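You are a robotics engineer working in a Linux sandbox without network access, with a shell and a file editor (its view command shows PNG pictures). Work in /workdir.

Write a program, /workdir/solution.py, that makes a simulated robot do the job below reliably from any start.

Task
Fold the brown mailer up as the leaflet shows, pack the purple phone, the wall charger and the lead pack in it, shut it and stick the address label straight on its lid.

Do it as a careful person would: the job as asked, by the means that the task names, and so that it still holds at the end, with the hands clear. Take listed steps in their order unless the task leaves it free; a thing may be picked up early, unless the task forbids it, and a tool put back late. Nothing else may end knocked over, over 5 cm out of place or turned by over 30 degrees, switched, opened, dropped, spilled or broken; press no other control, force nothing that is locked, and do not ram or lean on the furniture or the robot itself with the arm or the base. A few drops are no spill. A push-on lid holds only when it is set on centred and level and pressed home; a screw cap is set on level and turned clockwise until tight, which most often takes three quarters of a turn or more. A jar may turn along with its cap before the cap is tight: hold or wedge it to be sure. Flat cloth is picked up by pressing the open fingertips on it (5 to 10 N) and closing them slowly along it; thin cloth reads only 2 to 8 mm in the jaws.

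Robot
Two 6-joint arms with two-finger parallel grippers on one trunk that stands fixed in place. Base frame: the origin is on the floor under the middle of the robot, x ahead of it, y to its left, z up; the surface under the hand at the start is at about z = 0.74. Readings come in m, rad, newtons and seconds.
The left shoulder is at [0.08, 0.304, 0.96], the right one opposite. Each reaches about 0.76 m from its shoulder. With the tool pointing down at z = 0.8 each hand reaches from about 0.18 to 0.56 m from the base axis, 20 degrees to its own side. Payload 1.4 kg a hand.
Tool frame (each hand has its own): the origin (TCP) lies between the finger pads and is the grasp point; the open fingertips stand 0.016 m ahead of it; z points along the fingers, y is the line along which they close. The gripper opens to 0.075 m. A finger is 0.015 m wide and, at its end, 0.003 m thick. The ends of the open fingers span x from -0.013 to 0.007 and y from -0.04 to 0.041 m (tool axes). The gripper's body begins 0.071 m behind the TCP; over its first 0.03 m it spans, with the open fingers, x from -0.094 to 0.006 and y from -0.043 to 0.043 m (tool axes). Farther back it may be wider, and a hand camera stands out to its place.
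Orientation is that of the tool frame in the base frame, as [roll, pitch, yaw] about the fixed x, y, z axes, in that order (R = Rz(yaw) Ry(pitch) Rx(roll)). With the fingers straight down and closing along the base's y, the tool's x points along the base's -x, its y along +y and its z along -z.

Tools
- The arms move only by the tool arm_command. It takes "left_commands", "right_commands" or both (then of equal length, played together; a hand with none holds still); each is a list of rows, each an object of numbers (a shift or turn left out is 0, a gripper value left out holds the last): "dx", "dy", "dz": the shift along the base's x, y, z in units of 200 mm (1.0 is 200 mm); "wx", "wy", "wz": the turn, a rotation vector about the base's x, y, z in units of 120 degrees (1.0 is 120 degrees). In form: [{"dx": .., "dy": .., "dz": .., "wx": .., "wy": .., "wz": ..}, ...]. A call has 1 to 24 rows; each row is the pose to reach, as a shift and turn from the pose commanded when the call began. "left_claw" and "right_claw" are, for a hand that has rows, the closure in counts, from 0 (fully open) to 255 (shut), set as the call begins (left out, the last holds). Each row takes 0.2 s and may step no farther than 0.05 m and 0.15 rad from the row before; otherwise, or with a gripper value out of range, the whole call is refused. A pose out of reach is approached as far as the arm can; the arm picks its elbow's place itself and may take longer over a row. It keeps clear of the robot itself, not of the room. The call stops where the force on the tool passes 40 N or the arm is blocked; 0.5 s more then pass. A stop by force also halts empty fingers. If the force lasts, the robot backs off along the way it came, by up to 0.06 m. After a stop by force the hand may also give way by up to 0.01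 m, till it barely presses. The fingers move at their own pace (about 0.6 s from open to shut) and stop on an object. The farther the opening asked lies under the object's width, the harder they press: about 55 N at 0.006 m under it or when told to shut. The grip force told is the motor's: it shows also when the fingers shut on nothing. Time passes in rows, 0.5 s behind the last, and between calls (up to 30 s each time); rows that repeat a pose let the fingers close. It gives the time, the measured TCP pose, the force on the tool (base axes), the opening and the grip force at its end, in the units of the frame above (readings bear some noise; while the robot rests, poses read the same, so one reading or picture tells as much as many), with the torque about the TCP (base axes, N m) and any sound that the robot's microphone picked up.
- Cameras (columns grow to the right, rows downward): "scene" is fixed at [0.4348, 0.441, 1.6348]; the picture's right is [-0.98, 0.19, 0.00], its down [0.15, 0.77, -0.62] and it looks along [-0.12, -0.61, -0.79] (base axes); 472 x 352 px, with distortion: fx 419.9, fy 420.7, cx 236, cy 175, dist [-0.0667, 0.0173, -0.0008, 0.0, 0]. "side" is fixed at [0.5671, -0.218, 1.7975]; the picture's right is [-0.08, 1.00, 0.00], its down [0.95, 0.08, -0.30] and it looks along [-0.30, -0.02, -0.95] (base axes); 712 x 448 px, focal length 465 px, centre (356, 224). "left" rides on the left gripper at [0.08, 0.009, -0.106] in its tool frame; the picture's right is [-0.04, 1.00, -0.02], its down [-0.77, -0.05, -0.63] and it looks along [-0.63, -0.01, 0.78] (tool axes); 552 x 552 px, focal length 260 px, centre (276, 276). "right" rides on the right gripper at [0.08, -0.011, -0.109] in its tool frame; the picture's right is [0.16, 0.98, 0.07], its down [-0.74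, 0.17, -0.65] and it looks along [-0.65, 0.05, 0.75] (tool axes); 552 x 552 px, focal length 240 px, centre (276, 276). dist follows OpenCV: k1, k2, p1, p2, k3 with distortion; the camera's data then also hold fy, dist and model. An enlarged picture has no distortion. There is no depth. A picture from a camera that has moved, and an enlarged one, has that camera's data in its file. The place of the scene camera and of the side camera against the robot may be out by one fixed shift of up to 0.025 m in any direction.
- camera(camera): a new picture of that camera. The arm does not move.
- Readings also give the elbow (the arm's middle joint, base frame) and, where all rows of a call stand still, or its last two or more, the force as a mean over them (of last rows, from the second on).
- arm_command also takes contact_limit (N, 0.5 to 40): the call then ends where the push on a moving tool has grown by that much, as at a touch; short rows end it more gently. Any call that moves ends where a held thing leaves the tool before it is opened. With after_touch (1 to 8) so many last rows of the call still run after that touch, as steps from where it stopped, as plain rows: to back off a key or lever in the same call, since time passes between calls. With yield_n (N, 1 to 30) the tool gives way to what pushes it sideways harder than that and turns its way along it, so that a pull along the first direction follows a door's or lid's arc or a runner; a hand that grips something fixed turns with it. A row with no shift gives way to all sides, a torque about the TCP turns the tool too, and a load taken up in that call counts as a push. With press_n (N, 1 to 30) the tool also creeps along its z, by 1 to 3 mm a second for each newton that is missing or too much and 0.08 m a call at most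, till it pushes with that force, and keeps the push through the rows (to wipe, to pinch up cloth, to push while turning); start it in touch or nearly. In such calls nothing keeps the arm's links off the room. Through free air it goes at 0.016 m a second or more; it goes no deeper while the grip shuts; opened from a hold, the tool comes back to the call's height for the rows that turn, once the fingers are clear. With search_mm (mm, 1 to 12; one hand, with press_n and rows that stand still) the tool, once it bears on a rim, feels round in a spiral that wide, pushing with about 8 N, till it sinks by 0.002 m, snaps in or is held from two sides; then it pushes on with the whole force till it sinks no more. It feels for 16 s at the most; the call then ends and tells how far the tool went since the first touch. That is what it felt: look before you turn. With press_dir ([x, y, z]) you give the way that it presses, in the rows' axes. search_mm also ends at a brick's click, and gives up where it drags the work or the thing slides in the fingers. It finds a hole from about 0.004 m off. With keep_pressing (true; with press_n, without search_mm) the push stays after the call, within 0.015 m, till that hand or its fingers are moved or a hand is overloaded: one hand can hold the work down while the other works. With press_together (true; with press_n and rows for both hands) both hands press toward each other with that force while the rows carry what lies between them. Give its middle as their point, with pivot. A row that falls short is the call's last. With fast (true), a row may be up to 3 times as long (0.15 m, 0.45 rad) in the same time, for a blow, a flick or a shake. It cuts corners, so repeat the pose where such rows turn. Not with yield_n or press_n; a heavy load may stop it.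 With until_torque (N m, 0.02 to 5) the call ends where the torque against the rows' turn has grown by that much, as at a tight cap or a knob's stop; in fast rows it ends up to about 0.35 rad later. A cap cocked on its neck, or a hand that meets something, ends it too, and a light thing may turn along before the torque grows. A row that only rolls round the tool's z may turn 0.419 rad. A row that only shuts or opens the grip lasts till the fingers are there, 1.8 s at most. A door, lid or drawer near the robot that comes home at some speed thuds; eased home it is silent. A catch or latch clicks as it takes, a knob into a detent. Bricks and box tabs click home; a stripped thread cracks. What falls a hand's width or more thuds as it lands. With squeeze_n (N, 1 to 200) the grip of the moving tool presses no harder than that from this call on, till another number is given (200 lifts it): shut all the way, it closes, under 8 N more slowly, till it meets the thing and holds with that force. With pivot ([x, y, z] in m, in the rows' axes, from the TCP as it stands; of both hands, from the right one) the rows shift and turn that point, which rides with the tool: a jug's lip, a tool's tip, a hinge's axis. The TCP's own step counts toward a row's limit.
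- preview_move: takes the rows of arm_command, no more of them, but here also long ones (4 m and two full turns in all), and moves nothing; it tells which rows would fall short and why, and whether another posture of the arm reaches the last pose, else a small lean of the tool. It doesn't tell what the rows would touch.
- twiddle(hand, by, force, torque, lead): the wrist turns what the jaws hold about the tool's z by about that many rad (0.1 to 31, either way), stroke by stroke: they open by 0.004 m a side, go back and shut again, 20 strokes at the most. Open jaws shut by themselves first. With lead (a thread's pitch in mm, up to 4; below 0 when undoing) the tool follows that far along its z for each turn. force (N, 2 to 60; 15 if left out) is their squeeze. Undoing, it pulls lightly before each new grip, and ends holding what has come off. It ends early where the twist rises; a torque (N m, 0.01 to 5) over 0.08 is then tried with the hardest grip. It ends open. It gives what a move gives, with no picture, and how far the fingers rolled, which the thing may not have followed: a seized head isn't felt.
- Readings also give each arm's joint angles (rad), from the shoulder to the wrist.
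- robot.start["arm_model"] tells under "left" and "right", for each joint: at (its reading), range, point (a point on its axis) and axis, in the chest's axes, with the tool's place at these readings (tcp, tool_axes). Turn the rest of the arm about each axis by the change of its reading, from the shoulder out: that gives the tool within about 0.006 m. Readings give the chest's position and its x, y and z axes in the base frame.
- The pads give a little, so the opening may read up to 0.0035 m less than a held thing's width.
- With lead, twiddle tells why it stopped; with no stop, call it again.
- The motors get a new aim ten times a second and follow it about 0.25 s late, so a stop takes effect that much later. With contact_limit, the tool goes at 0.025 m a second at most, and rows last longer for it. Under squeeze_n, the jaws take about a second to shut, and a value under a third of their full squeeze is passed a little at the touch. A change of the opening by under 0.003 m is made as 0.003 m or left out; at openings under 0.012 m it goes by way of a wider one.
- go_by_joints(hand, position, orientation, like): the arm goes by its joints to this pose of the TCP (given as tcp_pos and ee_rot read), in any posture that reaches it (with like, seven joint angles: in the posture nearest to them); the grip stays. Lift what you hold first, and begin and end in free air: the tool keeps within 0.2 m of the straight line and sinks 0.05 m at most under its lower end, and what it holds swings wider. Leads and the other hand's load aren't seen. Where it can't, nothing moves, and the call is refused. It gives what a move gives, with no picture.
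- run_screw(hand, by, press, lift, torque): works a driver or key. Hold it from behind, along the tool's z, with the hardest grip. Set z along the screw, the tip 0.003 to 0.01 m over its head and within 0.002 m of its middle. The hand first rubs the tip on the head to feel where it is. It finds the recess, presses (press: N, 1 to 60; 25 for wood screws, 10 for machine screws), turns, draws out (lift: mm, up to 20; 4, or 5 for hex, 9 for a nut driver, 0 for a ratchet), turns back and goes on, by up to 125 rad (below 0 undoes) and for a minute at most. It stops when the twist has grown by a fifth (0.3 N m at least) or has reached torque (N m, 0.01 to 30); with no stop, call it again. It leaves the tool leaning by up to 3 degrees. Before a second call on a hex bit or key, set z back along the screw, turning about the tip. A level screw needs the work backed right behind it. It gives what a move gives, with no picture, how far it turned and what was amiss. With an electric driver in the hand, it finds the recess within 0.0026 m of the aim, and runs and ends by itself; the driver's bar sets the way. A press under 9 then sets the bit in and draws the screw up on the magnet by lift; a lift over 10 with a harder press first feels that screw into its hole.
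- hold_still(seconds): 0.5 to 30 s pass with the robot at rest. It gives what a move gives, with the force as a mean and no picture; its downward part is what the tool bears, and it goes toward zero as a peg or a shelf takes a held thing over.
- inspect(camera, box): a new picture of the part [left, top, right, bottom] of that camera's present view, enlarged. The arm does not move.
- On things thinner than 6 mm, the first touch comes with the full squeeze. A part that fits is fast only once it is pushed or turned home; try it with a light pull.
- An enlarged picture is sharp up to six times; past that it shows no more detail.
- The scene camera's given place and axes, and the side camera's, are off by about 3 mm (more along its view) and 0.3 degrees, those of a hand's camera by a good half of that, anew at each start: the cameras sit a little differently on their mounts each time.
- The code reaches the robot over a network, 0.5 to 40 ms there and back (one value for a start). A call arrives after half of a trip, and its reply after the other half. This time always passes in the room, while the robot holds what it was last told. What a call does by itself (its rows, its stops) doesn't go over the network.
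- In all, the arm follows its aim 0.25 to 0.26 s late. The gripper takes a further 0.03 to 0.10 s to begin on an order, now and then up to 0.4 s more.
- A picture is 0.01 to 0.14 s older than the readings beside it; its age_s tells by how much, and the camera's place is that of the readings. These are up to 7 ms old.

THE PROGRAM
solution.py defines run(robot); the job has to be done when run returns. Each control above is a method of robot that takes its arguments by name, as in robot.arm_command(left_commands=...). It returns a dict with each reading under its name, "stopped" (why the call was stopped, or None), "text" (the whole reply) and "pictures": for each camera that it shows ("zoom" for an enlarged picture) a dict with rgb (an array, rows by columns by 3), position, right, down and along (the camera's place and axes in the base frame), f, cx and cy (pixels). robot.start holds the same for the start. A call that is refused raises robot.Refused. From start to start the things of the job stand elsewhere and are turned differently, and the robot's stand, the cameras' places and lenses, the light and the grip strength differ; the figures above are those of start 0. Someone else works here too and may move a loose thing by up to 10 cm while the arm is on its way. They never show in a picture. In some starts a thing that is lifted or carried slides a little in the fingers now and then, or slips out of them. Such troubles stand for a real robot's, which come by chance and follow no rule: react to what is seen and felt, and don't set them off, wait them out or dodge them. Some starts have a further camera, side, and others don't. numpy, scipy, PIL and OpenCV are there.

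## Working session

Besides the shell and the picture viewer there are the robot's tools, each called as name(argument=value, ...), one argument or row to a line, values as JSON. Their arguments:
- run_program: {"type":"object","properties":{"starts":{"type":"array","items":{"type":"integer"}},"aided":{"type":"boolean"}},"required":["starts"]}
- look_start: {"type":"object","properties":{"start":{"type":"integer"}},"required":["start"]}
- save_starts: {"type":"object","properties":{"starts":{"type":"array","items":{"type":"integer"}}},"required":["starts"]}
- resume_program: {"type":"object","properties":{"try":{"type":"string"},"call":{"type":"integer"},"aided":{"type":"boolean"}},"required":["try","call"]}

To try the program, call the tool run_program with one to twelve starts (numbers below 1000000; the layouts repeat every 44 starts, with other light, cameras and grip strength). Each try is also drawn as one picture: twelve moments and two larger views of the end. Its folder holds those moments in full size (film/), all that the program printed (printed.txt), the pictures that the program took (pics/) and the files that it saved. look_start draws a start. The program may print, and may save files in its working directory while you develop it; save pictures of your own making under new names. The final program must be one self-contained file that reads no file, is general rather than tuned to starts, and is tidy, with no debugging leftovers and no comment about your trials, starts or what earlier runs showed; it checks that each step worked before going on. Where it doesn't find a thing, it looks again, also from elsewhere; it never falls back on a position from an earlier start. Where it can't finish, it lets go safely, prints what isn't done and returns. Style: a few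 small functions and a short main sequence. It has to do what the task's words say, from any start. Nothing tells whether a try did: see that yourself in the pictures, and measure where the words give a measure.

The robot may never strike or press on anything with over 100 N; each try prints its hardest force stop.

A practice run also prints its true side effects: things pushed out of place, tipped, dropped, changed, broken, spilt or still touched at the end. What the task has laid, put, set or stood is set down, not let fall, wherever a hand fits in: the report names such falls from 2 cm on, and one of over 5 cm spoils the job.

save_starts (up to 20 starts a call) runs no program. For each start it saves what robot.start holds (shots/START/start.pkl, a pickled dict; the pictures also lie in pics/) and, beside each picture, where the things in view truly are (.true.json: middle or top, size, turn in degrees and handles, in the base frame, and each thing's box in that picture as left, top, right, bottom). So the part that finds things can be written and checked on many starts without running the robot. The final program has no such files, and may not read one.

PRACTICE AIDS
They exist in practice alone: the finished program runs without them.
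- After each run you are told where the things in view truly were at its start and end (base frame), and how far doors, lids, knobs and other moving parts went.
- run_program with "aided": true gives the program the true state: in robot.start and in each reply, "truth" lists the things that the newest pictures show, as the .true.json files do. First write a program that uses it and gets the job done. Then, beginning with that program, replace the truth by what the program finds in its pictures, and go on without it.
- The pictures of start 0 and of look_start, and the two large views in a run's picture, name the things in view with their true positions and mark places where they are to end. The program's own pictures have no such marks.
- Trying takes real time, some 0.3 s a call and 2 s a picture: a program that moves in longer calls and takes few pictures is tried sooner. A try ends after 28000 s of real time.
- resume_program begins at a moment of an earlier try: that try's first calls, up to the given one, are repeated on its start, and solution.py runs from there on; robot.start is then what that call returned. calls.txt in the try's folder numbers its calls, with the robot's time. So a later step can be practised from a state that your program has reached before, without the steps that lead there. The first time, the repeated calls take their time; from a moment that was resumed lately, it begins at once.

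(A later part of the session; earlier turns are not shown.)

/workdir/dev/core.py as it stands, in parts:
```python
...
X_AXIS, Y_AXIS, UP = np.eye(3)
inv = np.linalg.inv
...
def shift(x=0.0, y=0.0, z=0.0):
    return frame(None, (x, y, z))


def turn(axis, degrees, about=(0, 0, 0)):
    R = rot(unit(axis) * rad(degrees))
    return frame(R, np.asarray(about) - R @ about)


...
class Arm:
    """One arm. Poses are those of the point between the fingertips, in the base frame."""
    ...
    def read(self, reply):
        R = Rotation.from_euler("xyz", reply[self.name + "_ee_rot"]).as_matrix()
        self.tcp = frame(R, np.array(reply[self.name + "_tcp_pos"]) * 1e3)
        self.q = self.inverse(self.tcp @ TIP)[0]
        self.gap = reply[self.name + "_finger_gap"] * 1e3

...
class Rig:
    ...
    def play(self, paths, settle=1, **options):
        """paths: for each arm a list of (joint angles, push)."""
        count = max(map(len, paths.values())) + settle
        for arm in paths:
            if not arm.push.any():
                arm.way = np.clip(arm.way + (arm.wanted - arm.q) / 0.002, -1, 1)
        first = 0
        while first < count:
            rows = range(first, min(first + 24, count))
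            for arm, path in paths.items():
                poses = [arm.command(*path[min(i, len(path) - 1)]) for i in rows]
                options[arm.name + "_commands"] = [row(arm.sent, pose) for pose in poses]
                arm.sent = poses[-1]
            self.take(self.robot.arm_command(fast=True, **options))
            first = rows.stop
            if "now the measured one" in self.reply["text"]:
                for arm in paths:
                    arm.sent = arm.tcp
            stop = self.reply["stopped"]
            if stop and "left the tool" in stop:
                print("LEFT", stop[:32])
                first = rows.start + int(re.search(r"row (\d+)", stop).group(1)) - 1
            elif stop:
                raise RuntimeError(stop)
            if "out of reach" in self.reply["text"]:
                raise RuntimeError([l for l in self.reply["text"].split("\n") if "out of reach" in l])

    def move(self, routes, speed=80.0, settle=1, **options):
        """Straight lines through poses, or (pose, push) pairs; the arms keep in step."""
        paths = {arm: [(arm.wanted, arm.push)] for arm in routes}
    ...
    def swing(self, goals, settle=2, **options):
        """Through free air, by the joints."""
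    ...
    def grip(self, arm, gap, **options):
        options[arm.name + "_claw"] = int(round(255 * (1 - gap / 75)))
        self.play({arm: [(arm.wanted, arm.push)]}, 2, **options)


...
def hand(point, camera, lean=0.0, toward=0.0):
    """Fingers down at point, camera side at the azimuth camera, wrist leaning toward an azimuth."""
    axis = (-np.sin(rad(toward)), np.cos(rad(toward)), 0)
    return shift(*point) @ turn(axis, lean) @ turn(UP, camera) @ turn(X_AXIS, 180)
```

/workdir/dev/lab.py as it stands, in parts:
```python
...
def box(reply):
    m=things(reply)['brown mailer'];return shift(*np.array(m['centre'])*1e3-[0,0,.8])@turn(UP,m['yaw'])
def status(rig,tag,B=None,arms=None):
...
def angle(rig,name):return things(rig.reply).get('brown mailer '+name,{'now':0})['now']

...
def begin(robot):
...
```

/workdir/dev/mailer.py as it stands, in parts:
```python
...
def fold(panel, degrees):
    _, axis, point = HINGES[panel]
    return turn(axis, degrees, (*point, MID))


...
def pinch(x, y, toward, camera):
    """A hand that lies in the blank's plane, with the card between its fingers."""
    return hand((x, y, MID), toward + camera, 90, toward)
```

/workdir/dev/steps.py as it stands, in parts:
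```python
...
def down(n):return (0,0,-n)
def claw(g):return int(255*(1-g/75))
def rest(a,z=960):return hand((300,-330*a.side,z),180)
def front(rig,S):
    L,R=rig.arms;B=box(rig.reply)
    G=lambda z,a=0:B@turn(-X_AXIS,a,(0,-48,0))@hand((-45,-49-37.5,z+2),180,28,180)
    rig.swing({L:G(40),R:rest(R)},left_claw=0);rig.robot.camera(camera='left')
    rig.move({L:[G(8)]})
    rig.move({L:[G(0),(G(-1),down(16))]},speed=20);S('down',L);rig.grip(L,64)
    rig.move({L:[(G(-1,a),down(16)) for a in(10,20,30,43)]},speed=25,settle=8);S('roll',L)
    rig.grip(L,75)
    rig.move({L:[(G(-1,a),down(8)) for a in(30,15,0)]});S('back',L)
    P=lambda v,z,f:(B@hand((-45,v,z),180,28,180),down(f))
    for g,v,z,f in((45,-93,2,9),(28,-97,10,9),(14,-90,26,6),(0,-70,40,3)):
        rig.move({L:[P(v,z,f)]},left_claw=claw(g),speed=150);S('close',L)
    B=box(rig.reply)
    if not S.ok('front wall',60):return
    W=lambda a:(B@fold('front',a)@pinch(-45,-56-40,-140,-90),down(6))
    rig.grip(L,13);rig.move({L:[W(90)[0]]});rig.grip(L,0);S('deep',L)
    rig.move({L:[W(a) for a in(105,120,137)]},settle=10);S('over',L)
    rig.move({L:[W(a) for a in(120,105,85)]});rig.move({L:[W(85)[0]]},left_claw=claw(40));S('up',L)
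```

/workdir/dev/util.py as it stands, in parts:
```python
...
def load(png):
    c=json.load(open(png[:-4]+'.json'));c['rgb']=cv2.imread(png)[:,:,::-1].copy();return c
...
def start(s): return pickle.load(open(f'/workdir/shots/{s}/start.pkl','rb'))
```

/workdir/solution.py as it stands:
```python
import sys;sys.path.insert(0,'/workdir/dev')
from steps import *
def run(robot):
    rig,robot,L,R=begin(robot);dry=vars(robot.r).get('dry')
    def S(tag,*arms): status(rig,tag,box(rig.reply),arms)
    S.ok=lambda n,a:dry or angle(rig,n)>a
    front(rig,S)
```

```bash
cd /workdir && cat >> dev/steps.py <<'E'
def drag(rig,S,x=370,y=10,yaw=-90):
    L,R=rig.arms;B=box(rig.reply);C=shift(x,y,B[2,3])@turn(UP,yaw);H=lambda z:hand((0,20,z),180+45)
    rig.swing({L:B@H(40),R:rest(R)},left_claw=0);rig.robot.camera(camera='left')
    rig.move({L:[B@H(6),(B@H(0),down(8))]},speed=40);S('press',L)
    rig.move({L:[(C@H(0),down(8))]},speed=15,settle=3);S('dragged',L)
    rig.move({L:[C@H(0),C@H(40)]})
E
sed -i 's/    front(rig,S)/    if startno()!=8:drag(rig,S)\n    front(rig,S)/' solution.py; python3 dev/dry.py 11
```

```text
start 11 t 39.5
  REACH left (8, 22) 0 [ 21.  70.  61.  88.  34. -82.]
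```

run_program(
  starts=[8,11],
  aided=true,
)

```text
start 8: the program ran to its end; ended at 20 s after 12 calls; force stops 0; side effects: none; picture: runs/026_start8/film.png
truly, at the start (base frame, m): brown mailer middle [0.348, 0.012, 0.742], turned -94.0 degrees; purple phone middle [0.371, 0.291, 0.748], turned -109.0 degrees; brown mailer inside top [0.352, 0.012, 0.743], turned -94.0 degrees; wall charger middle [0.516, 0.341, 0.749], turned 119.0 degrees; lead pack middle [0.557, 0.213, 0.749], turned -151.0 degrees; address label middle [0.443, -0.209, 0.816], turned -110.0 degrees; brown mailer right outer wall middle [0.34, -0.11, 0.742], turned to -0.0 degrees (shut 90.0, open 0.0); brown mailer right wall top middle [0.338, -0.143, 0.742], turned to 0.0 degrees (shut 90.0, open 0.0); brown mailer right front ear middle [0.255, -0.095, 0.742], turned to -0.0 degrees (shut 90.0, open 0.0); brown mailer right inner wall middle [0.335, -0.176, 0.742], turned to 0.0 degrees (shut 90.0, open 0.0); brown mailer left inner wall middle [0.361, 0.199, 0.742], turned to 0.0 degrees (shut 90.0, open 0.0); brown mailer right back ear middle [0.426, -0.107, 0.742], turned to 0.0 degrees (shut 90.0, open 0.0); brown mailer left wall top middle [0.359, 0.167, 0.742], turned to 0.0 degrees (shut 90.0, open 0.0); brown mailer front wall middle [0.262, 0.018, 0.742], turned to 0.0 degrees (shut 90.0, open 0.0); brown mailer back wall middle [0.435, 0.006, 0.742], turned to -0.0 degrees (shut 90.0, open 0.0); brown mailer left outer wall middle [0.357, 0.134, 0.742], turned to -0.0 degrees (shut 90.0, open 0.0)
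truly, at the end (base frame, m): brown mailer middle [0.351, 0.023, 0.742], turned -95.0 degrees; purple phone middle [0.371, 0.291, 0.748], turned -109.0 degrees; brown mailer inside top [0.355, 0.022, 0.743], turned -95.0 degrees; wall charger middle [0.516, 0.341, 0.749], turned 119.0 degrees; lead pack middle [0.557, 0.213, 0.749], turned -151.0 degrees; address label middle [0.443, -0.209, 0.816], turned -110.0 degrees; brown mailer front wall middle [0.265, 0.031, 0.744], turned to 3.1 degrees (shut 90.0, open 0.0); brown mailer left front ear middle [0.277, 0.144, 0.744], turned to 0.1 degrees (shut 90.0, open 0.0); brown mailer left outer wall middle [0.363, 0.144, 0.742], turned to 0.2 degrees (shut 90.0, open 0.0); brown mailer left wall top middle [0.366, 0.177, 0.742], turned to -0.0 degrees (shut 90.0, open 0.0); brown mailer left inner wall middle [0.369, 0.21, 0.742], turned to -0.0 degrees (shut 90.0, open 0.0); brown mailer right front ear middle [0.255, -0.082, 0.744], turned to 0.1 degrees (shut 90.0, open 0.0); brown mailer back wall middle [0.438, 0.014, 0.742], turned to -0.1 degrees (shut 90.0, open 0.0); brown mailer left back ear middle [0.447, 0.127, 0.742], turned to 0.0 degrees (shut 90.0, open 0.0); brown mailer right outer wall middle [0.339, -0.099, 0.742], turned to 0.1 degrees (shut 90.0, open 0.0); brown mailer right wall top middle [0.336, -0.132, 0.742], turned to 0.0 degrees (shut 90.0, open 0.0)
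truly, parts that move: brown mailer right outer wall turns from 90 (shut) to 0 (open) degrees: -0 at the start, -0 to 0.2 on the way, 0.1 at the end; brown mailer right wall top turns from 90 (shut) to 0 (open) degrees: 0 at the start, 0 to 0 on the way, 0 at the end; brown mailer right front ear turns from 90 (shut) to 0 (open) degrees: -0 at the start, -0 to 0.1 on the way, 0.1 at the end; brown mailer right inner wall turns from 90 (shut) to 0 (open) degrees: 0 at the start, 0 to 0 on the way, 0 at the end; brown mailer left inner wall turns from 90 (shut) to 0 (open) degrees: 0 at the start, 0 to 0 on the way, -0 at the end; brown mailer right back ear turns from 90 (shut) to 0 (open) degrees: 0 at the start, 0 to 0 on the way, 0 at the end; brown mailer left wall top turns from 90 (shut) to 0 (open) degrees: 0 at the start, 0 to 0 on the way, -0 at the end; brown mailer front wall turns from 90 (shut) to 0 (open) degrees: 0 at the start, 0 to 3.4 on the way, 3.1 at the end

start 11: the program ran to its end; ended at 30 s after 17 calls; force stops 0; side effects: none; picture: runs/026_start11/film.png
truly, at the start (base frame, m): brown mailer middle [0.359, 0.011, 0.74], turned -104.0 degrees; purple phone middle [0.565, 0.162, 0.746], turned -110.0 degrees; brown mailer inside top [0.363, 0.01, 0.741], turned -104.0 degrees; wall charger middle [0.393, 0.3, 0.747], turned -59.0 degrees; lead pack middle [0.562, 0.265, 0.747], turned -141.0 degrees; address label middle [0.444, -0.294, 0.814], turned -117.0 degrees; brown mailer right outer wall middle [0.329, -0.107, 0.74], turned to -0.0 degrees (shut 90.0, open 0.0); brown mailer right wall top middle [0.321, -0.14, 0.74], turned to 0.0 degrees (shut 90.0, open 0.0); brown mailer right front ear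 middle [0.248, -0.078, 0.74], turned to -0.0 degrees (shut 90.0, open 0.0); brown mailer right inner wall middle [0.313, -0.171, 0.74], turned to 0.0 degrees (shut 90.0, open 0.0); brown mailer right back ear middle [0.414, -0.12, 0.74], turned to 0.0 degrees (shut 90.0, open 0.0); brown mailer front wall middle [0.275, 0.032, 0.74], turned to 0.0 degrees (shut 90.0, open 0.0); brown mailer back wall middle [0.444, -0.011, 0.74], turned to -0.0 degrees (shut 90.0, open 0.0); brown mailer left front ear middle [0.304, 0.142, 0.74], turned to -0.0 degrees (shut 90.0, open 0.0); brown mailer left inner wall middle [0.406, 0.193, 0.74], turned to 0.0 degrees (shut 90.0, open 0.0); brown mailer left wall top middle [0.397, 0.161, 0.74], turned to 0.0 degrees (shut 90.0, open 0.0)
truly, at the end (base frame, m): brown mailer middle [0.349, 0.022, 0.74], turned -104.0 degrees; purple phone middle [0.565, 0.162, 0.746], turned -110.0 degrees; brown mailer inside top [0.352, 0.021, 0.741], turned -104.0 degrees; wall charger middle [0.393, 0.3, 0.747], turned -59.0 degrees; lead pack middle [0.562, 0.265, 0.747], turned -141.0 degrees; address label middle [0.444, -0.294, 0.814], turned -117.0 degrees; brown mailer front wall middle [0.265, 0.043, 0.74], turned to 0.0 degrees (shut 90.0, open 0.0); brown mailer left front ear middle [0.293, 0.152, 0.74], turned to 0.4 degrees (shut 90.0, open 0.0); brown mailer left outer wall middle [0.378, 0.14, 0.74], turned to 0.0 degrees (shut 90.0, open 0.0); brown mailer left wall top middle [0.386, 0.172, 0.74], turned to 0.0 degrees (shut 90.0, open 0.0); brown mailer left inner wall middle [0.395, 0.204, 0.74], turned to 0.0 degrees (shut 90.0, open 0.0); brown mailer back wall middle [0.433, 0.0, 0.74], turned to -0.0 degrees (shut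 90.0, open 0.0); brown mailer left back ear middle [0.459, 0.11, 0.74], turned to 0.0 degrees (shut 90.0, open 0.0); brown mailer right front ear middle [0.238, -0.067, 0.74], turned to 0.0 degrees (shut 90.0, open 0.0); brown mailer right outer wall middle [0.319, -0.097, 0.74], turned to 0.0 degrees (shut 90.0, open 0.0); brown mailer right wall top middle [0.311, -0.129, 0.74], turned to 0.0 degrees (shut 90.0, open 0.0)
truly, parts that move: brown mailer right outer wall turns from 90 (shut) to 0 (open) degrees: -0 at the start, -0 to -0 on the way, 0 at the end; brown mailer right wall top turns from 90 (shut) to 0 (open) degrees: 0 at the start, 0 to 0 on the way, 0 at the end; brown mailer right front ear turns from 90 (shut) to 0 (open) degrees: -0 at the start, -0 to -0 on the way, 0 at the end; brown mailer right inner wall turns from 90 (shut) to 0 (open) degrees: 0 at the start, 0 to 0 on the way, 0 at the end; brown mailer right back ear turns from 90 (shut) to 0 (open) degrees: 0 at the start, 0 to 0 on the way, 0 at the end; brown mailer front wall turns from 90 (shut) to 0 (open) degrees: 0 at the start, 0 to 0 on the way, 0 at the end; brown mailer back wall turns from 90 (shut) to 0 (open) degrees: -0 at the start, -0 to -0 on the way, -0 at the end; brown mailer left front ear turns from 90 (shut) to 0 (open) degrees: -0 at the start, -0 to 0.4 on the way, 0.4 at the end
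```

```bash
cd /workdir && ./last
```

```text
## /workdir/runs/026_start11
#3 press: [359, 11, 740] -104 |l [-1.1 17. -2.5] f[0. 0.2 -6.8]
#4 dragged: [361, 12, 740] -104 |l [1.8 24. -2.2] f[-0.6 0.4 -7.4]
#9 down: [362, 13, 740] -104 |l [-47.2 -89.4 0.3] f[0.6 0.4 -15.9]
#11 roll: [361, 13, 740] -104 |l [-48.5 -71.9 20.4] f[0.8 0.3 -13.8]
#13 back: [361, 13, 740] -104 |l [-47.7 -89. 1.8] f[0.6 0.4 -7.6]
#14 close: [360, 14, 740] -104 |l [-47.8 -86.2 1.8] f[0.8 -0.4 -8.6]
#15 close: [358, 16, 740] -104 |l [-49.4 -94.7 2.1] f[-1. -1.3 -0.9]
#16 close: [349, 22, 740] -104 |l [-52.5 -86.5 16.1] f[1.1 -0. -1.7]
#17 close: [349, 22, 740] -104 |l [-44.7 -56.9 37.6] f[1. -0.2 -2.1]
## /workdir/runs/026_start8
#4 down: [348, 12, 742] -94 |l [-48.6 -87.1 0.5] f[1.1 0. -17. ]
#6 roll: [348, 12, 742] -94 F=3.4 |l [-46.8 -72.1 21.5] f[0.4 -0. -13.7]
#8 back: [348, 12, 742] -94 F=3.4 |l [-46.7 -88.9 1.8] f[0.8 0.4 -7.8]
#9 close: [358, 10, 742] -94 |l [-47.4 -95.2 1.3] f[-0.5 -1.8 -4.1]
#10 close: [354, 18, 742] -94 |l [-47.5 -103. 1.4] f[-0.9 -1.3 -0.7]
#11 close: [351, 23, 742] -95 F=3.1 |l [-45.5 -102. 15. ] f[0.3 -0.4 0.1]
#12 close: [351, 23, 742] -95 F=3.1 |l [-40.5 -74.9 34.8] f[0.5 -0.5 -1.9]
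```

```bash
cd /workdir && cat > solution.py <<'E'
import sys;sys.path.insert(0,'/workdir/dev')
from steps import *
def run(robot):
    rig,robot,L,R=begin(robot);dry=vars(robot.r).get('dry')
    B=box(rig.reply);rig.swing({L:B@hand((-45,-86,40),180),R:rest(R)},left_claw=0);robot.camera(camera='left')
    for lean,f,g,d in[(l,f,g,d) for l in(28,15,6,0) for f,g,d in((16,64,7),(28,64,7),(28,60,10))]:
        B=box(rig.reply)
        G=lambda z,a=0:B@turn(-X_AXIS,a,(0,-55+d,0))@hand((-45,-56+d-37.5,z+lean/14),180,lean,180)
        rig.move({L:[G(8)]});rig.move({L:[G(0),(G(-1),down(f))]},speed=20)
        tilt=lambda:np.degrees(np.arcsin((inv(B)@L.pose)[2,1]))*-1
        o=f'lean {lean} f{f} g{g} d{d}: tilt {tilt():.1f} v{(inv(B)@L.pose)[1,3]+93.5:.1f}';rig.grip(L,g)
        for a,t in((0,0),(6,1),(13,1),(13,10)):
            if t:rig.move({L:[(G(-1,a),down(f))]},speed=25,settle=t)
            o+=f" | {tilt():.1f} F{angle(rig,'front wall'):.1f} g{L.gap:.1f}/{rig.reply['left_grasp_force']:.0f}"
        print(o);rig.grip(L,75);rig.move({L:[G(0,10),G(12)]})
    for f in(3,6,12):
        B=box(rig.reply);H=lambda z,v=0:B@hand((0,20+v,z),180+45)
        rig.move({L:[H(20),H(4),(H(0),down(f))]},speed=60);rig.move({L:[(H(0,40*(-1 if f==6 else 1)),down(f))]},speed=30,settle=3);status(rig,f'drag{f}',B,[L]);rig.move({L:[shift(z=20)@L.goal]})
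E
python3 dev/dry.py 8
```

```text
start 8 t 183.4
  BEAM left (9,) 21 f2
  BEAM left (11,) 26 f2
```

```bash
cd /workdir && sed -i 's/in(28,15,6,0)/in(27,15,6,0)/' solution.py && python3 - <<'E'
import sys;sys.path.insert(0,'/workdir/dev')
from steps import *
import shape
s=util.start(8);a=Arm(s,'left');print(s['left_tcp_pos'],s['left_joint angles'],a.q)
E
sed -n 9p solution.py
```

```text
[0.3196, 0.2801, 0.954] [0.07, 0.124, 0.0, 1.796, 1.218, 1.58, 0.066] [0.1 0.1 1.8 1.2 1.6 0.1]
        rig.move({L:[G(8)]});rig.move({L:[G(0),(G(-1),down(f))]},speed=20)
```

```bash
cd /workdir && python3 - <<'E'
l=open('solution.py').read().split('\n')
l=l[:5]+l[15:18]+l[5:15]
open('solution.py','w').write('\n'.join(l)+'\n')
E
sed -n 5,9p solution.py | cut -c1-80
```

```text
    B=box(rig.reply);rig.swing({L:B@hand((-45,-86,40),180),R:rest(R)},left_claw=
    for f in(3,6,12):
        B=box(rig.reply);H=lambda z,v=0:B@hand((0,20+v,z),180+45)
        rig.move({L:[H(20),H(4),(H(0),down(f))]},speed=60);rig.move({L:[(H(0,40*
    for lean,f,g,d in[(l,f,g,d) for l in(27,15,6,0) for f,g,d in((16,64,7),(28,6
```

run_program(
  starts=[8],
  aided=true,
)

```text
start 8: the program crashed; ended at 98 s after 54 calls; force stops 1, the hardest at 42 N; side effects: mailer is still touched; mailer front is still touched; picture: runs/027_start8/film.png
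truly, at the start (base frame, m): brown mailer middle [0.348, 0.012, 0.742], turned -94.0 degrees; purple phone middle [0.371, 0.291, 0.748], turned -109.0 degrees; brown mailer inside top [0.352, 0.012, 0.743], turned -94.0 degrees; wall charger middle [0.516, 0.341, 0.749], turned 119.0 degrees; lead pack middle [0.557, 0.213, 0.749], turned -151.0 degrees; address label middle [0.443, -0.209, 0.816], turned -110.0 degrees; brown mailer right outer wall middle [0.34, -0.11, 0.742], turned to -0.0 degrees (shut 90.0, open 0.0); brown mailer right wall top middle [0.338, -0.143, 0.742], turned to 0.0 degrees (shut 90.0, open 0.0); brown mailer right front ear middle [0.255, -0.095, 0.742], turned to -0.0 degrees (shut 90.0, open 0.0); brown mailer right inner wall middle [0.335, -0.176, 0.742], turned to 0.0 degrees (shut 90.0, open 0.0); brown mailer left inner wall middle [0.361, 0.199, 0.742], turned to 0.0 degrees (shut 90.0, open 0.0); brown mailer right back ear middle [0.426, -0.107, 0.742], turned to 0.0 degrees (shut 90.0, open 0.0); brown mailer left wall top middle [0.359, 0.167, 0.742], turned to 0.0 degrees (shut 90.0, open 0.0); brown mailer front wall middle [0.262, 0.018, 0.742], turned to 0.0 degrees (shut 90.0, open 0.0); brown mailer back wall middle [0.435, 0.006, 0.742], turned to -0.0 degrees (shut 90.0, open 0.0); brown mailer left outer wall middle [0.357, 0.134, 0.742], turned to -0.0 degrees (shut 90.0, open 0.0)
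truly, at the end (base frame, m): brown mailer middle [0.359, 0.011, 0.742], turned -94.0 degrees; purple phone middle [0.371, 0.291, 0.748], turned -109.0 degrees; brown mailer inside top [0.363, 0.011, 0.743], turned -94.0 degrees; wall charger middle [0.516, 0.341, 0.749], turned 119.0 degrees; lead pack middle [0.557, 0.213, 0.749], turned -151.0 degrees; address label middle [0.443, -0.209, 0.816], turned -110.0 degrees; brown mailer front wall middle [0.273, 0.018, 0.742], turned to 0.7 degrees (shut 90.0, open 0.0); brown mailer left front ear middle [0.283, 0.13, 0.742], turned to 0.0 degrees (shut 90.0, open 0.0); brown mailer left outer wall middle [0.369, 0.133, 0.742], turned to 0.4 degrees (shut 90.0, open 0.0); brown mailer left wall top middle [0.371, 0.166, 0.742], turned to -0.0 degrees (shut 90.0, open 0.0); brown mailer left inner wall middle [0.374, 0.198, 0.743], turned to -0.0 degrees (shut 90.0, open 0.0); brown mailer right front ear middle [0.265, -0.095, 0.742], turned to 0.5 degrees (shut 90.0, open 0.0); brown mailer back wall middle [0.446, 0.004, 0.742], turned to -0.0 degrees (shut 90.0, open 0.0); brown mailer left back ear middle [0.453, 0.117, 0.742], turned to 0.1 degrees (shut 90.0, open 0.0); brown mailer right outer wall middle [0.35, -0.111, 0.742], turned to 0.2 degrees (shut 90.0, open 0.0); brown mailer right wall top middle [0.347, -0.144, 0.742], turned to 0.0 degrees (shut 90.0, open 0.0)
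truly, parts that move: brown mailer right outer wall turns from 90 (shut) to 0 (open) degrees: -0 at the start, -0 to 0.5 on the way, 0.2 at the end; brown mailer right wall top turns from 90 (shut) to 0 (open) degrees: 0 at the start, 0 to 0 on the way, 0 at the end; brown mailer right front ear turns from 90 (shut) to 0 (open) degrees: -0 at the start, -0 to 0.5 on the way, 0.5 at the end; brown mailer right inner wall turns from 90 (shut) to 0 (open) degrees: 0 at the start, 0 to 0 on the way, 0 at the end; brown mailer left inner wall turns from 90 (shut) to 0 (open) degrees: 0 at the start, 0 to 0 on the way, -0 at the end; brown mailer right back ear turns from 90 (shut) to 0 (open) degrees: 0 at the start, 0 to 0 on the way, 0 at the end; brown mailer left wall top turns from 90 (shut) to 0 (open) degrees: 0 at the start, 0 to 0 on the way, -0 at the end; brown mailer front wall turns from 90 (shut) to 0 (open) degrees: 0 at the start, 0 to 14.2 on the way, 0.7 at the end
Traceback (most recent call last):
  File "solution.py", line 14, in run
    o=f'lean {lean} f{f} g{g} d{d}: tilt {tilt():.1f} v{(inv(B)@L.pose)[1,3]+93.5:.1f}';rig.grip(L,g)
                                                                                        ~~~~~~~~^^^^^
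  File "/workdir/dev/core.py", line 257, in grip
    self.play({arm: [(arm.wanted, arm.push)]}, 2, **options)
    ~~~~~~~~~^^^^^^^^^^^^^^^^^^^^^^^^^^^^^^^^^^^^^^^^^^^^^^^
  File "/workdir/dev/core.py", line 225, in play
    raise RuntimeError(stop)
RuntimeError: stopped in row 1 (left hand): the force on the tool passed its limit at 42 N (the readings are from after the stop); the commanded pose is now the measured one
```

```bash
cd /workdir && ./last
```

```text
## /workdir/runs/027_start8
#4 drag3: [365, 11, 742] -94 |l [-1.7 54.6 -1.9] f[0.3 0.4 -1.1]
#7 drag6: [348, 9, 742] -94 |l [4.6 -4.1 -0.2] f[-0.5 -1.8 -5.8]
#10 drag12: [353, 9, 742] -94 |l [-3.2 28.5 -1. ] f[0.3 4. -10.9]
lean 27 f16 g64 d7: tilt -0.5 v4.9 | -1.2 F-0.0 g65.0/6 | 4.6 F6.2 g64.7/6 | 11.7 F14.1 g64.6/5 | 11.8 F14.2 g64.6/5
lean 27 f28 g64 d7: tilt 0.0 v-0.3 | -0.2 F0.1 g65.5/6 | 4.9 F6.1 g65.1/4 | 11.5 F13.8 g64.9/4 | 11.5 F13.8 g64.9/3
lean 27 f28 g60 d10: tilt 0.0 v4.3 | -0.2 F0.1 g61.7/11 | 4.8 F5.7 g61.6/11 | 11.5 F13.1 g61.5/10 | 11.6 F13.2 g61.5/10
lean 15 f16 g64 d7: tilt -0.0 v5.7 | -0.6 F0.1 g65.7/11 | 4.5 F5.8 g65.5/9 | 11.6 F13.1 g65.3/9 | 11.6 F0.1 g63.3/0
lean 15 f28 g64 d7: tilt 0.1 v2.8 | -0.9 F0.0 g66.0/10 | 4.2 F5.7 g65.9/7 | 10.8 F13.3 g65.7/6 | 10.9 F13.3 g65.7/6
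```

```bash
cd /workdir
python3 - <<'E'
s=open('dev/steps.py').read()
old=s[s.index("    rig.move({L:[G(0),(G(-1),down(16))]}"):s.index("    rig.grip(L,75)")]
s=s.replace(old,'''    rig.move({L:[G(0),(G(-1),down(20))]},speed=20);rig.grip(L,62)
    rig.move({L:[(G(-1,8),down(20))]},speed=25,settle=0);S('roll8',L)
    rig.move({L:[(G(-1,a),down(20)) for a in(9,20,30,43)]},speed=30,settle=6,left_claw=claw(58));S('roll',L)
''')
s=s.replace('''    rig.move({L:[B@H(6),(B@H(0),down(8))]},speed=40);S('press',L)
    rig.move({L:[(C@H(0),down(8))]},speed=15,settle=3);S('dragged',L)''','''    rig.move({L:[B@H(6),(B@H(0),down(4))]},speed=40);S('press',L)
    rig.move({L:[(C@H(0),down(4))]},speed=15,settle=3);S('dragged',L)''')
s+='''
def back(rig,S):
    L,R=rig.arms;B=box(rig.reply);H=fold('front',84)@pinch(-45,-56-36,-110,-90)
    T=lambda r:B@turn(-Y_AXIS,r,(-90,0,0))
    E=lambda r,w,e,t=0,out=0:T(r)@fold('back',w)@fold(('back ear',1),e)@pinch(112,90,t,-90)@shift(z=-out)
    rig.move({L:[B@H]});rig.grip(L,0)
    rig.move({L:[(T(r)@H,down(6)) for r in(0,18,35)]});S('rolled',L)
    rig.swing({R:E(35,0,10,0,60)},right_claw=0);rig.robot.camera(camera='right');rig.robot.camera(camera='scene')
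    rig.move({R:[E(35,0,10)]});rig.grip(R,0);S('pinched',R)
    for w in(30,60,85):
        rig.move({R:[E(35,w,5)]},speed=50);S(f'lift{w}',L,R)
'''
open('dev/steps.py','w').write(s)
E
cat > solution.py <<'E'
import sys;sys.path.insert(0,'/workdir/dev')
from steps import *
def run(robot):
    rig,robot,L,R=begin(robot);dry=vars(robot.r).get('dry')
    def S(tag,*arms): status(rig,tag+''.join(f" g{a.gap:.0f}/{rig.reply[a.name+'_grasp_force']:.0f}" for a in arms),box(rig.reply),arms)
    S.ok=lambda n,a:dry or angle(rig,n)>a
    front(rig,S)
    if S.ok('front wall',60):back(rig,S)
E
python3 dev/dry.py 8
```

```text
start 8 t 44.5
```

run_program(
  starts=[8],
  aided=true,
)

```text
start 8: the program crashed; ended at 8 s after 5 calls; force stops 1, the hardest at 40 N; side effects: mailer is still touched; picture: runs/028_start8/film.png
truly, at the start (base frame, m): brown mailer middle [0.348, 0.012, 0.742], turned -94.0 degrees; purple phone middle [0.371, 0.291, 0.748], turned -109.0 degrees; brown mailer inside top [0.352, 0.012, 0.743], turned -94.0 degrees; wall charger middle [0.516, 0.341, 0.749], turned 119.0 degrees; lead pack middle [0.557, 0.213, 0.749], turned -151.0 degrees; address label middle [0.443, -0.209, 0.816], turned -110.0 degrees; brown mailer right outer wall middle [0.34, -0.11, 0.742], turned to -0.0 degrees (shut 90.0, open 0.0); brown mailer right wall top middle [0.338, -0.143, 0.742], turned to 0.0 degrees (shut 90.0, open 0.0); brown mailer right front ear middle [0.255, -0.095, 0.742], turned to -0.0 degrees (shut 90.0, open 0.0); brown mailer right inner wall middle [0.335, -0.176, 0.742], turned to 0.0 degrees (shut 90.0, open 0.0); brown mailer left inner wall middle [0.361, 0.199, 0.742], turned to 0.0 degrees (shut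 90.0, open 0.0); brown mailer right back ear middle [0.426, -0.107, 0.742], turned to 0.0 degrees (shut 90.0, open 0.0); brown mailer left wall top middle [0.359, 0.167, 0.742], turned to 0.0 degrees (shut 90.0, open 0.0); brown mailer front wall middle [0.262, 0.018, 0.742], turned to 0.0 degrees (shut 90.0, open 0.0); brown mailer back wall middle [0.435, 0.006, 0.742], turned to -0.0 degrees (shut 90.0, open 0.0); brown mailer left outer wall middle [0.357, 0.134, 0.742], turned to -0.0 degrees (shut 90.0, open 0.0)
truly, at the end (base frame, m): brown mailer middle [0.348, 0.012, 0.742], turned -94.0 degrees; purple phone middle [0.371, 0.291, 0.748], turned -109.0 degrees; brown mailer inside top [0.352, 0.012, 0.743], turned -94.0 degrees; wall charger middle [0.516, 0.341, 0.749], turned 119.0 degrees; lead pack middle [0.557, 0.213, 0.749], turned -151.0 degrees; address label middle [0.443, -0.209, 0.816], turned -110.0 degrees; brown mailer front wall middle [0.262, 0.018, 0.742], turned to 0.5 degrees (shut 90.0, open 0.0); brown mailer left front ear middle [0.271, 0.131, 0.742], turned to 0.0 degrees (shut 90.0, open 0.0); brown mailer left outer wall middle [0.357, 0.134, 0.742], turned to 0.0 degrees (shut 90.0, open 0.0); brown mailer left wall top middle [0.359, 0.167, 0.742], turned to 0.0 degrees (shut 90.0, open 0.0); brown mailer left inner wall middle [0.362, 0.2, 0.742], turned to 0.0 degrees (shut 90.0, open 0.0); brown mailer right front ear middle [0.255, -0.095, 0.742], turned to 0.0 degrees (shut 90.0, open 0.0); brown mailer left back ear middle [0.441, 0.119, 0.742], turned to 0.0 degrees (shut 90.0, open 0.0); brown mailer back wall middle [0.435, 0.006, 0.742], turned to -0.0 degrees (shut 90.0, open 0.0); brown mailer right outer wall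 middle [0.34, -0.11, 0.742], turned to 0.0 degrees (shut 90.0, open 0.0); brown mailer right wall top middle [0.337, -0.143, 0.742], turned to -0.0 degrees (shut 90.0, open 0.0)
truly, parts that move: brown mailer right outer wall turns from 90 (shut) to 0 (open) degrees: -0 at the start, -0 to -0 on the way, 0 at the end; brown mailer right wall top turns from 90 (shut) to 0 (open) degrees: 0 at the start, 0 to 0 on the way, -0 at the end; brown mailer right front ear turns from 90 (shut) to 0 (open) degrees: -0 at the start, -0 to -0 on the way, 0 at the end; brown mailer right inner wall turns from 90 (shut) to 0 (open) degrees: 0 at the start, 0 to 0 on the way, 0 at the end; brown mailer left inner wall turns from 90 (shut) to 0 (open) degrees: 0 at the start, 0 to 0 on the way, 0 at the end; brown mailer right back ear turns from 90 (shut) to 0 (open) degrees: 0 at the start, 0 to 0 on the way, 0 at the end; brown mailer left wall top turns from 90 (shut) to 0 (open) degrees: 0 at the start, 0 to 0 on the way, 0 at the end; brown mailer front wall turns from 90 (shut) to 0 (open) degrees: 0 at the start, 0 to 0.5 on the way, 0.5 at the end
Traceback (most recent call last):
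  File "solution.py", line 7, in run
    front(rig,S)
    ~~~~~^^^^^^^
  File "/workdir/dev/steps.py", line 11, in front
    rig.move({L:[G(0),(G(-1),down(20))]},speed=20);rig.grip(L,62)
                                                   ~~~~~~~~^^^^^^
  File "/workdir/dev/core.py", line 257, in grip
    self.play({arm: [(arm.wanted, arm.push)]}, 2, **options)
    ~~~~~~~~~^^^^^^^^^^^^^^^^^^^^^^^^^^^^^^^^^^^^^^^^^^^^^^^
  File "/workdir/dev/core.py", line 225, in play
    raise RuntimeError(stop)
RuntimeError: stopped in row 1 (left hand): the force on the tool passed its limit at 40 N (the readings are from after the stop); the commanded pose is now the measured one
```

```bash
cd /workdir && ./last
```

```text
## /workdir/runs/028_start8
```

```bash
cd /workdir && python3 - <<'E'
import pickle,numpy as np
for r,lo in(('028_start8',3),('027_start8',44)):
  d=pickle.load(open(f'runs/{r}/state.pkl','rb'))
  for k,v in d.items():
    if v[0]>=lo:print(v[0],v[1][0]['push'],v[2]['left_contact_force'],v[2]['left_finger_gap'],v[2]['left_grasp_force'])
E
```

```text
3 [0. 0. 0.] [0.4, -0.2, 1.2] 0.075 0.0
4 [  0.   0. -20.] [-4.1, -0.5, 20.6] 0.0746 0.1
5 [  0.   0. -20.] [-2.0, 2.1, 7.0] 0.0629 6.7
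44 [0. 0. 0.] [-0.2, -0.6, 1.1] 0.075 0.2
45 [  0.   0. -28.] [-4.4, -0.9, 26.1] 0.0746 0.1
46 [  0.   0. -28.] [-1.7, -1.1, 26.0] 0.066 9.5
47 [  0.   0. -28.] [-5.3, 1.2, 25.8] 0.0659 6.8
48 [  0.   0. -28.] [-5.8, -0.9, 25.8] 0.0657 5.7
49 [  0.   0. -28.] [-4.3, -0.5, 25.8] 0.0657 5.7
50 [  0.   0. -28.] [-5.1, -0.4, 27.0] 0.0738 0.1
51 [0. 0. 0.] [1.0, -1.7, -0.8] 0.0747 0.1
52 [0. 0. 0.] [-0.6, 1.1, 0.4] 0.0747 0.0
53 [  0.   0. -28.] [-2.7, 0.3, 26.4] 0.0744 0.1
54 [  0.   0. -28.] [-2.6, 0.3, 6.4] 0.0617 7.2
```

```bash
cd /workdir && python3 - <<'E'
s=open('dev/core.py').read()
s=s.replace('''        first = 0
        while first < count:''','''        first, stops = 0, 0
        while first < count:''')
old=s[s.index('            if stop and "left the tool" in stop:'):s.index('            if "out of reach" in self.reply')]
s=s.replace(old,'''            if stop:
                print("STOP", stop[:90])
                stops += 1
                if stops > 2:
                    raise RuntimeError(stop)
                first = rows.start + int(re.search(r"row (\\d+)", stop).group(1)) - 1
''')
open('dev/core.py','w').write(s)
s=open('dev/steps.py').read()
s=s.replace("(G(-1),down(20))]},speed=20);rig.grip(L,62)","(G(-1),down(12))]},speed=20);rig.grip(L,63)").replace("down(20)","down(17)").replace("claw(58)","claw(59)")
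open('dev/steps.py','w').write(s)
E
cat > solution.py <<'E'
import sys;sys.path.insert(0,'/workdir/dev')
from steps import *
def run(robot):
    rig,robot,L,R=begin(robot);dry=vars(robot.r).get('dry')
    def S(tag,*arms): status(rig,tag+''.join(f" g{a.gap:.0f}/{rig.reply[a.name+'_grasp_force']:.0f}" for a in arms),box(rig.reply),arms)
    S.ok=lambda n,a:dry or angle(rig,n)>a
    try:
        front(rig,S)
        if S.ok('front wall',60):back(rig,S)
    except RuntimeError as e:print('ERR',e)
E
```

```text
(no output)
```

run_program(
  starts=[8],
  aided=true,
)

```text
start 8: the program ran to its end; ended at 19 s after 13 calls; force stops 0; side effects: none; picture: runs/029_start8/film.png
truly, at the start (base frame, m): brown mailer middle [0.348, 0.012, 0.742], turned -94.0 degrees; purple phone middle [0.371, 0.291, 0.748], turned -109.0 degrees; brown mailer inside top [0.352, 0.012, 0.743], turned -94.0 degrees; wall charger middle [0.516, 0.341, 0.749], turned 119.0 degrees; lead pack middle [0.557, 0.213, 0.749], turned -151.0 degrees; address label middle [0.443, -0.209, 0.816], turned -110.0 degrees; brown mailer right outer wall middle [0.34, -0.11, 0.742], turned to -0.0 degrees (shut 90.0, open 0.0); brown mailer right wall top middle [0.338, -0.143, 0.742], turned to 0.0 degrees (shut 90.0, open 0.0); brown mailer right front ear middle [0.255, -0.095, 0.742], turned to -0.0 degrees (shut 90.0, open 0.0); brown mailer right inner wall middle [0.335, -0.176, 0.742], turned to 0.0 degrees (shut 90.0, open 0.0); brown mailer left inner wall middle [0.361, 0.199, 0.742], turned to 0.0 degrees (shut 90.0, open 0.0); brown mailer right back ear middle [0.426, -0.107, 0.742], turned to 0.0 degrees (shut 90.0, open 0.0); brown mailer left wall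 top middle [0.359, 0.167, 0.742], turned to 0.0 degrees (shut 90.0, open 0.0); brown mailer front wall middle [0.262, 0.018, 0.742], turned to 0.0 degrees (shut 90.0, open 0.0); brown mailer back wall middle [0.435, 0.006, 0.742], turned to -0.0 degrees (shut 90.0, open 0.0); brown mailer left outer wall middle [0.357, 0.134, 0.742], turned to -0.0 degrees (shut 90.0, open 0.0)
truly, at the end (base frame, m): brown mailer middle [0.337, 0.019, 0.742], turned -94.0 degrees; purple phone middle [0.371, 0.291, 0.748], turned -109.0 degrees; brown mailer inside top [0.341, 0.019, 0.743], turned -94.0 degrees; wall charger middle [0.516, 0.341, 0.749], turned 119.0 degrees; lead pack middle [0.557, 0.213, 0.749], turned -151.0 degrees; address label middle [0.443, -0.209, 0.816], turned -110.0 degrees; brown mailer front wall middle [0.251, 0.026, 0.742], turned to 0.0 degrees (shut 90.0, open 0.0); brown mailer left front ear middle [0.261, 0.139, 0.742], turned to 0.1 degrees (shut 90.0, open 0.0); brown mailer left outer wall middle [0.347, 0.141, 0.742], turned to 0.0 degrees (shut 90.0, open 0.0); brown mailer left wall top middle [0.349, 0.174, 0.742], turned to 0.0 degrees (shut 90.0, open 0.0); brown mailer left inner wall middle [0.352, 0.207, 0.742], turned to 0.0 degrees (shut 90.0, open 0.0); brown mailer back wall middle [0.424, 0.013, 0.742], turned to -0.0 degrees (shut 90.0, open 0.0); brown mailer left back ear middle [0.431, 0.125, 0.742], turned to 0.0 degrees (shut 90.0, open 0.0); brown mailer right front ear middle [0.243, -0.087, 0.742], turned to 0.0 degrees (shut 90.0, open 0.0); brown mailer right outer wall middle [0.328, -0.102, 0.742], turned to -0.0 degrees (shut 90.0, open 0.0); brown mailer right wall top middle [0.325, -0.136, 0.742], turned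 to 0.0 degrees (shut 90.0, open 0.0)
truly, parts that move: brown mailer right outer wall turns from 90 (shut) to 0 (open) degrees: -0 at the start, -0 to -0 on the way, -0 at the end; brown mailer right wall top turns from 90 (shut) to 0 (open) degrees: 0 at the start, 0 to 0 on the way, 0 at the end; brown mailer right front ear turns from 90 (shut) to 0 (open) degrees: -0 at the start, -0 to -0 on the way, 0 at the end; brown mailer right inner wall turns from 90 (shut) to 0 (open) degrees: 0 at the start, 0 to 0 on the way, 0 at the end; brown mailer left inner wall turns from 90 (shut) to 0 (open) degrees: 0 at the start, 0 to 0 on the way, 0 at the end; brown mailer right back ear turns from 90 (shut) to 0 (open) degrees: 0 at the start, 0 to 0 on the way, 0 at the end; brown mailer left wall top turns from 90 (shut) to 0 (open) degrees: 0 at the start, 0 to 0 on the way, 0 at the end; brown mailer front wall turns from 90 (shut) to 0 (open) degrees: 0 at the start, 0 to 3.5 on the way, 0 at the end
```

```bash
cd /workdir && ./last
```

```text
## /workdir/runs/029_start8
#6 roll8 g63/0: [348, 12, 742] -94 F=3.5 |l [-48.7 -84.1 4.4] f[0.1 -1. -12.7]
#7 roll g58/0: [348, 12, 742] -94 |l [-48.2 -72.2 19.7] f[0.6 0.2 -14. ]
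#9 back g75/0: [348, 12, 742] -94 |l [-48.9 -90.5 2. ] f[1.3 0.7 -9.5]
#10 close g45/0: [347, 12, 742] -94 |l [-49.4 -87.2 2. ] f[1. -0.7 -9.4]
#11 close g29/0: [345, 15, 742] -94 |l [-49.3 -94.7 1.6] f[-1.4 -1.3 0.1]
#12 close g15/0: [337, 19, 742] -94 |l [-53.6 -87.2 15.1] f[0.6 -0.4 -0.5]
#13 close g0/42: [337, 19, 742] -94 |l [-46.1 -60.8 33.5] f[0.2 -0.5 -0.5]
```

```bash
cd /workdir && cp solution.py dev/main1.py && cat > solution.py <<'E'
import sys;sys.path.insert(0,'/workdir/dev')
from steps import *
def run(robot):
    rig,robot,L,R=begin(robot);dry=vars(robot.r).get('dry')
    B=box(rig.reply);rig.swing({L:B@hand((-45,-86,40),180,27,180),R:rest(R)},left_claw=0);robot.camera(camera='left')
    for lean,f,P,t0,g2 in[(27,16,P,t0,g2) for P,g2 in((5,0),(8,0),(5,61),(0,0)) for t0 in(-1,.3,1.5)]+[(0,16,5,t0,g2) for g2 in(0,61) for t0 in(-1,.3,1.5)]:
        B=box(rig.reply);d=8;F=lambda p,n:B[:3,:3]@[0,p,-n]
        G=lambda z,a=0:B@turn(-X_AXIS,a+t0,(0,-55+d,0))@hand((-45,-56+d-37.5,z+lean/14),180,lean,180)
        rig.move({L:[G(8),shift(25)@G(8),(shift(25)@G(0),down(8)),shift(25)@G(8),G(8)]});rig.move({L:[G(0),(G(-1),F(0,f)),(G(-1),F(P,f))]},speed=20)
        tilt=lambda:np.degrees(np.arcsin((inv(B)@L.pose)[2,1]))*-1
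        o=f"lean {lean} P{P} t{t0} g{g2}: F{angle(rig,'front wall'):.1f} v{(inv(B)@L.pose)[1,3]+93.5:.0f}";rig.grip(L,64)
        for a,t in((0,0),(5,1),(14,3)):
            if t:rig.move({L:[(G(-1,a),F(P*(t==1),f))]},speed=25,settle=t,**(dict(left_claw=claw(g2)) if g2 and t>1 else {}))
            o+=f" | {tilt():.1f} F{angle(rig,'front wall'):.1f} {L.gap:.1f}/{rig.reply['left_grasp_force']:.0f}"
        print(o);rig.move({L:[G(0,10),G(12)]},left_claw=0)
E
python3 dev/dry.py 8
```

```text
start 8 t 210.3
```

run_program(
  starts=[8],
  aided=true,
)

```text
start 8: the program ran to its end; ended at 219 s after 111 calls; force stops 1, the hardest at 40 N; side effects: none; picture: runs/030_start8/film.png
truly, at the start (base frame, m): brown mailer middle [0.348, 0.012, 0.742], turned -94.0 degrees; purple phone middle [0.371, 0.291, 0.748], turned -109.0 degrees; brown mailer inside top [0.352, 0.012, 0.743], turned -94.0 degrees; wall charger middle [0.516, 0.341, 0.749], turned 119.0 degrees; lead pack middle [0.557, 0.213, 0.749], turned -151.0 degrees; address label middle [0.443, -0.209, 0.816], turned -110.0 degrees; brown mailer right outer wall middle [0.34, -0.11, 0.742], turned to -0.0 degrees (shut 90.0, open 0.0); brown mailer right wall top middle [0.338, -0.143, 0.742], turned to 0.0 degrees (shut 90.0, open 0.0); brown mailer right front ear middle [0.255, -0.095, 0.742], turned to -0.0 degrees (shut 90.0, open 0.0); brown mailer right inner wall middle [0.335, -0.176, 0.742], turned to 0.0 degrees (shut 90.0, open 0.0); brown mailer left inner wall middle [0.361, 0.199, 0.742], turned to 0.0 degrees (shut 90.0, open 0.0); brown mailer right back ear middle [0.426, -0.107, 0.742], turned to 0.0 degrees (shut 90.0, open 0.0); brown mailer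 left wall top middle [0.359, 0.167, 0.742], turned to 0.0 degrees (shut 90.0, open 0.0); brown mailer front wall middle [0.262, 0.018, 0.742], turned to 0.0 degrees (shut 90.0, open 0.0); brown mailer back wall middle [0.435, 0.006, 0.742], turned to -0.0 degrees (shut 90.0, open 0.0); brown mailer left outer wall middle [0.357, 0.134, 0.742], turned to -0.0 degrees (shut 90.0, open 0.0)
truly, at the end (base frame, m): brown mailer middle [0.459, 0.008, 0.742], turned -114.0 degrees; purple phone middle [0.371, 0.291, 0.748], turned -109.0 degrees; brown mailer inside top [0.463, 0.007, 0.743], turned -114.0 degrees; wall charger middle [0.516, 0.341, 0.749], turned 119.0 degrees; lead pack middle [0.607, 0.228, 0.749], turned -135.0 degrees; address label middle [0.443, -0.209, 0.816], turned -110.0 degrees; brown mailer front wall middle [0.38, 0.043, 0.742], turned to 1.0 degrees (shut 90.0, open 0.0); brown mailer left front ear middle [0.427, 0.146, 0.742], turned to 0.2 degrees (shut 90.0, open 0.0); brown mailer left outer wall middle [0.509, 0.12, 0.742], turned to 0.0 degrees (shut 90.0, open 0.0); brown mailer left wall top middle [0.522, 0.15, 0.742], turned to -0.0 degrees (shut 90.0, open 0.0); brown mailer right front ear middle [0.336, -0.061, 0.742], turned to 0.2 degrees (shut 90.0, open 0.0); brown mailer left inner wall middle [0.535, 0.181, 0.742], turned to -0.0 degrees (shut 90.0, open 0.0); brown mailer back wall middle [0.539, -0.027, 0.742], turned to -0.0 degrees (shut 90.0, open 0.0); brown mailer left back ear middle [0.583, 0.078, 0.742], turned to 0.1 degrees (shut 90.0, open 0.0); brown mailer right outer wall middle [0.41, -0.103, 0.742], turned to 0.0 degrees (shut 90.0, open 0.0); brown mailer right wall top middle [0.397, -0.134, 0.742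], turned to 0.0 degrees (shut 90.0, open 0.0)
truly, parts that move: brown mailer right outer wall turns from 90 (shut) to 0 (open) degrees: -0 at the start, -0 to 0.1 on the way, 0 at the end; brown mailer right wall top turns from 90 (shut) to 0 (open) degrees: 0 at the start, 0 to 0 on the way, 0 at the end; brown mailer right front ear turns from 90 (shut) to 0 (open) degrees: -0 at the start, -0 to 0.2 on the way, 0.2 at the end; brown mailer right inner wall turns from 90 (shut) to 0 (open) degrees: 0 at the start, 0 to 0 on the way, 0 at the end; brown mailer left inner wall turns from 90 (shut) to 0 (open) degrees: 0 at the start, 0 to 0 on the way, -0 at the end; brown mailer right back ear turns from 90 (shut) to 0 (open) degrees: 0 at the start, 0 to 0 on the way, 0 at the end; brown mailer left wall top turns from 90 (shut) to 0 (open) degrees: 0 at the start, 0 to 0 on the way, -0 at the end; brown mailer front wall turns from 90 (shut) to 0 (open) degrees: 0 at the start, 0 to 15.3 on the way, 1 at the end
```

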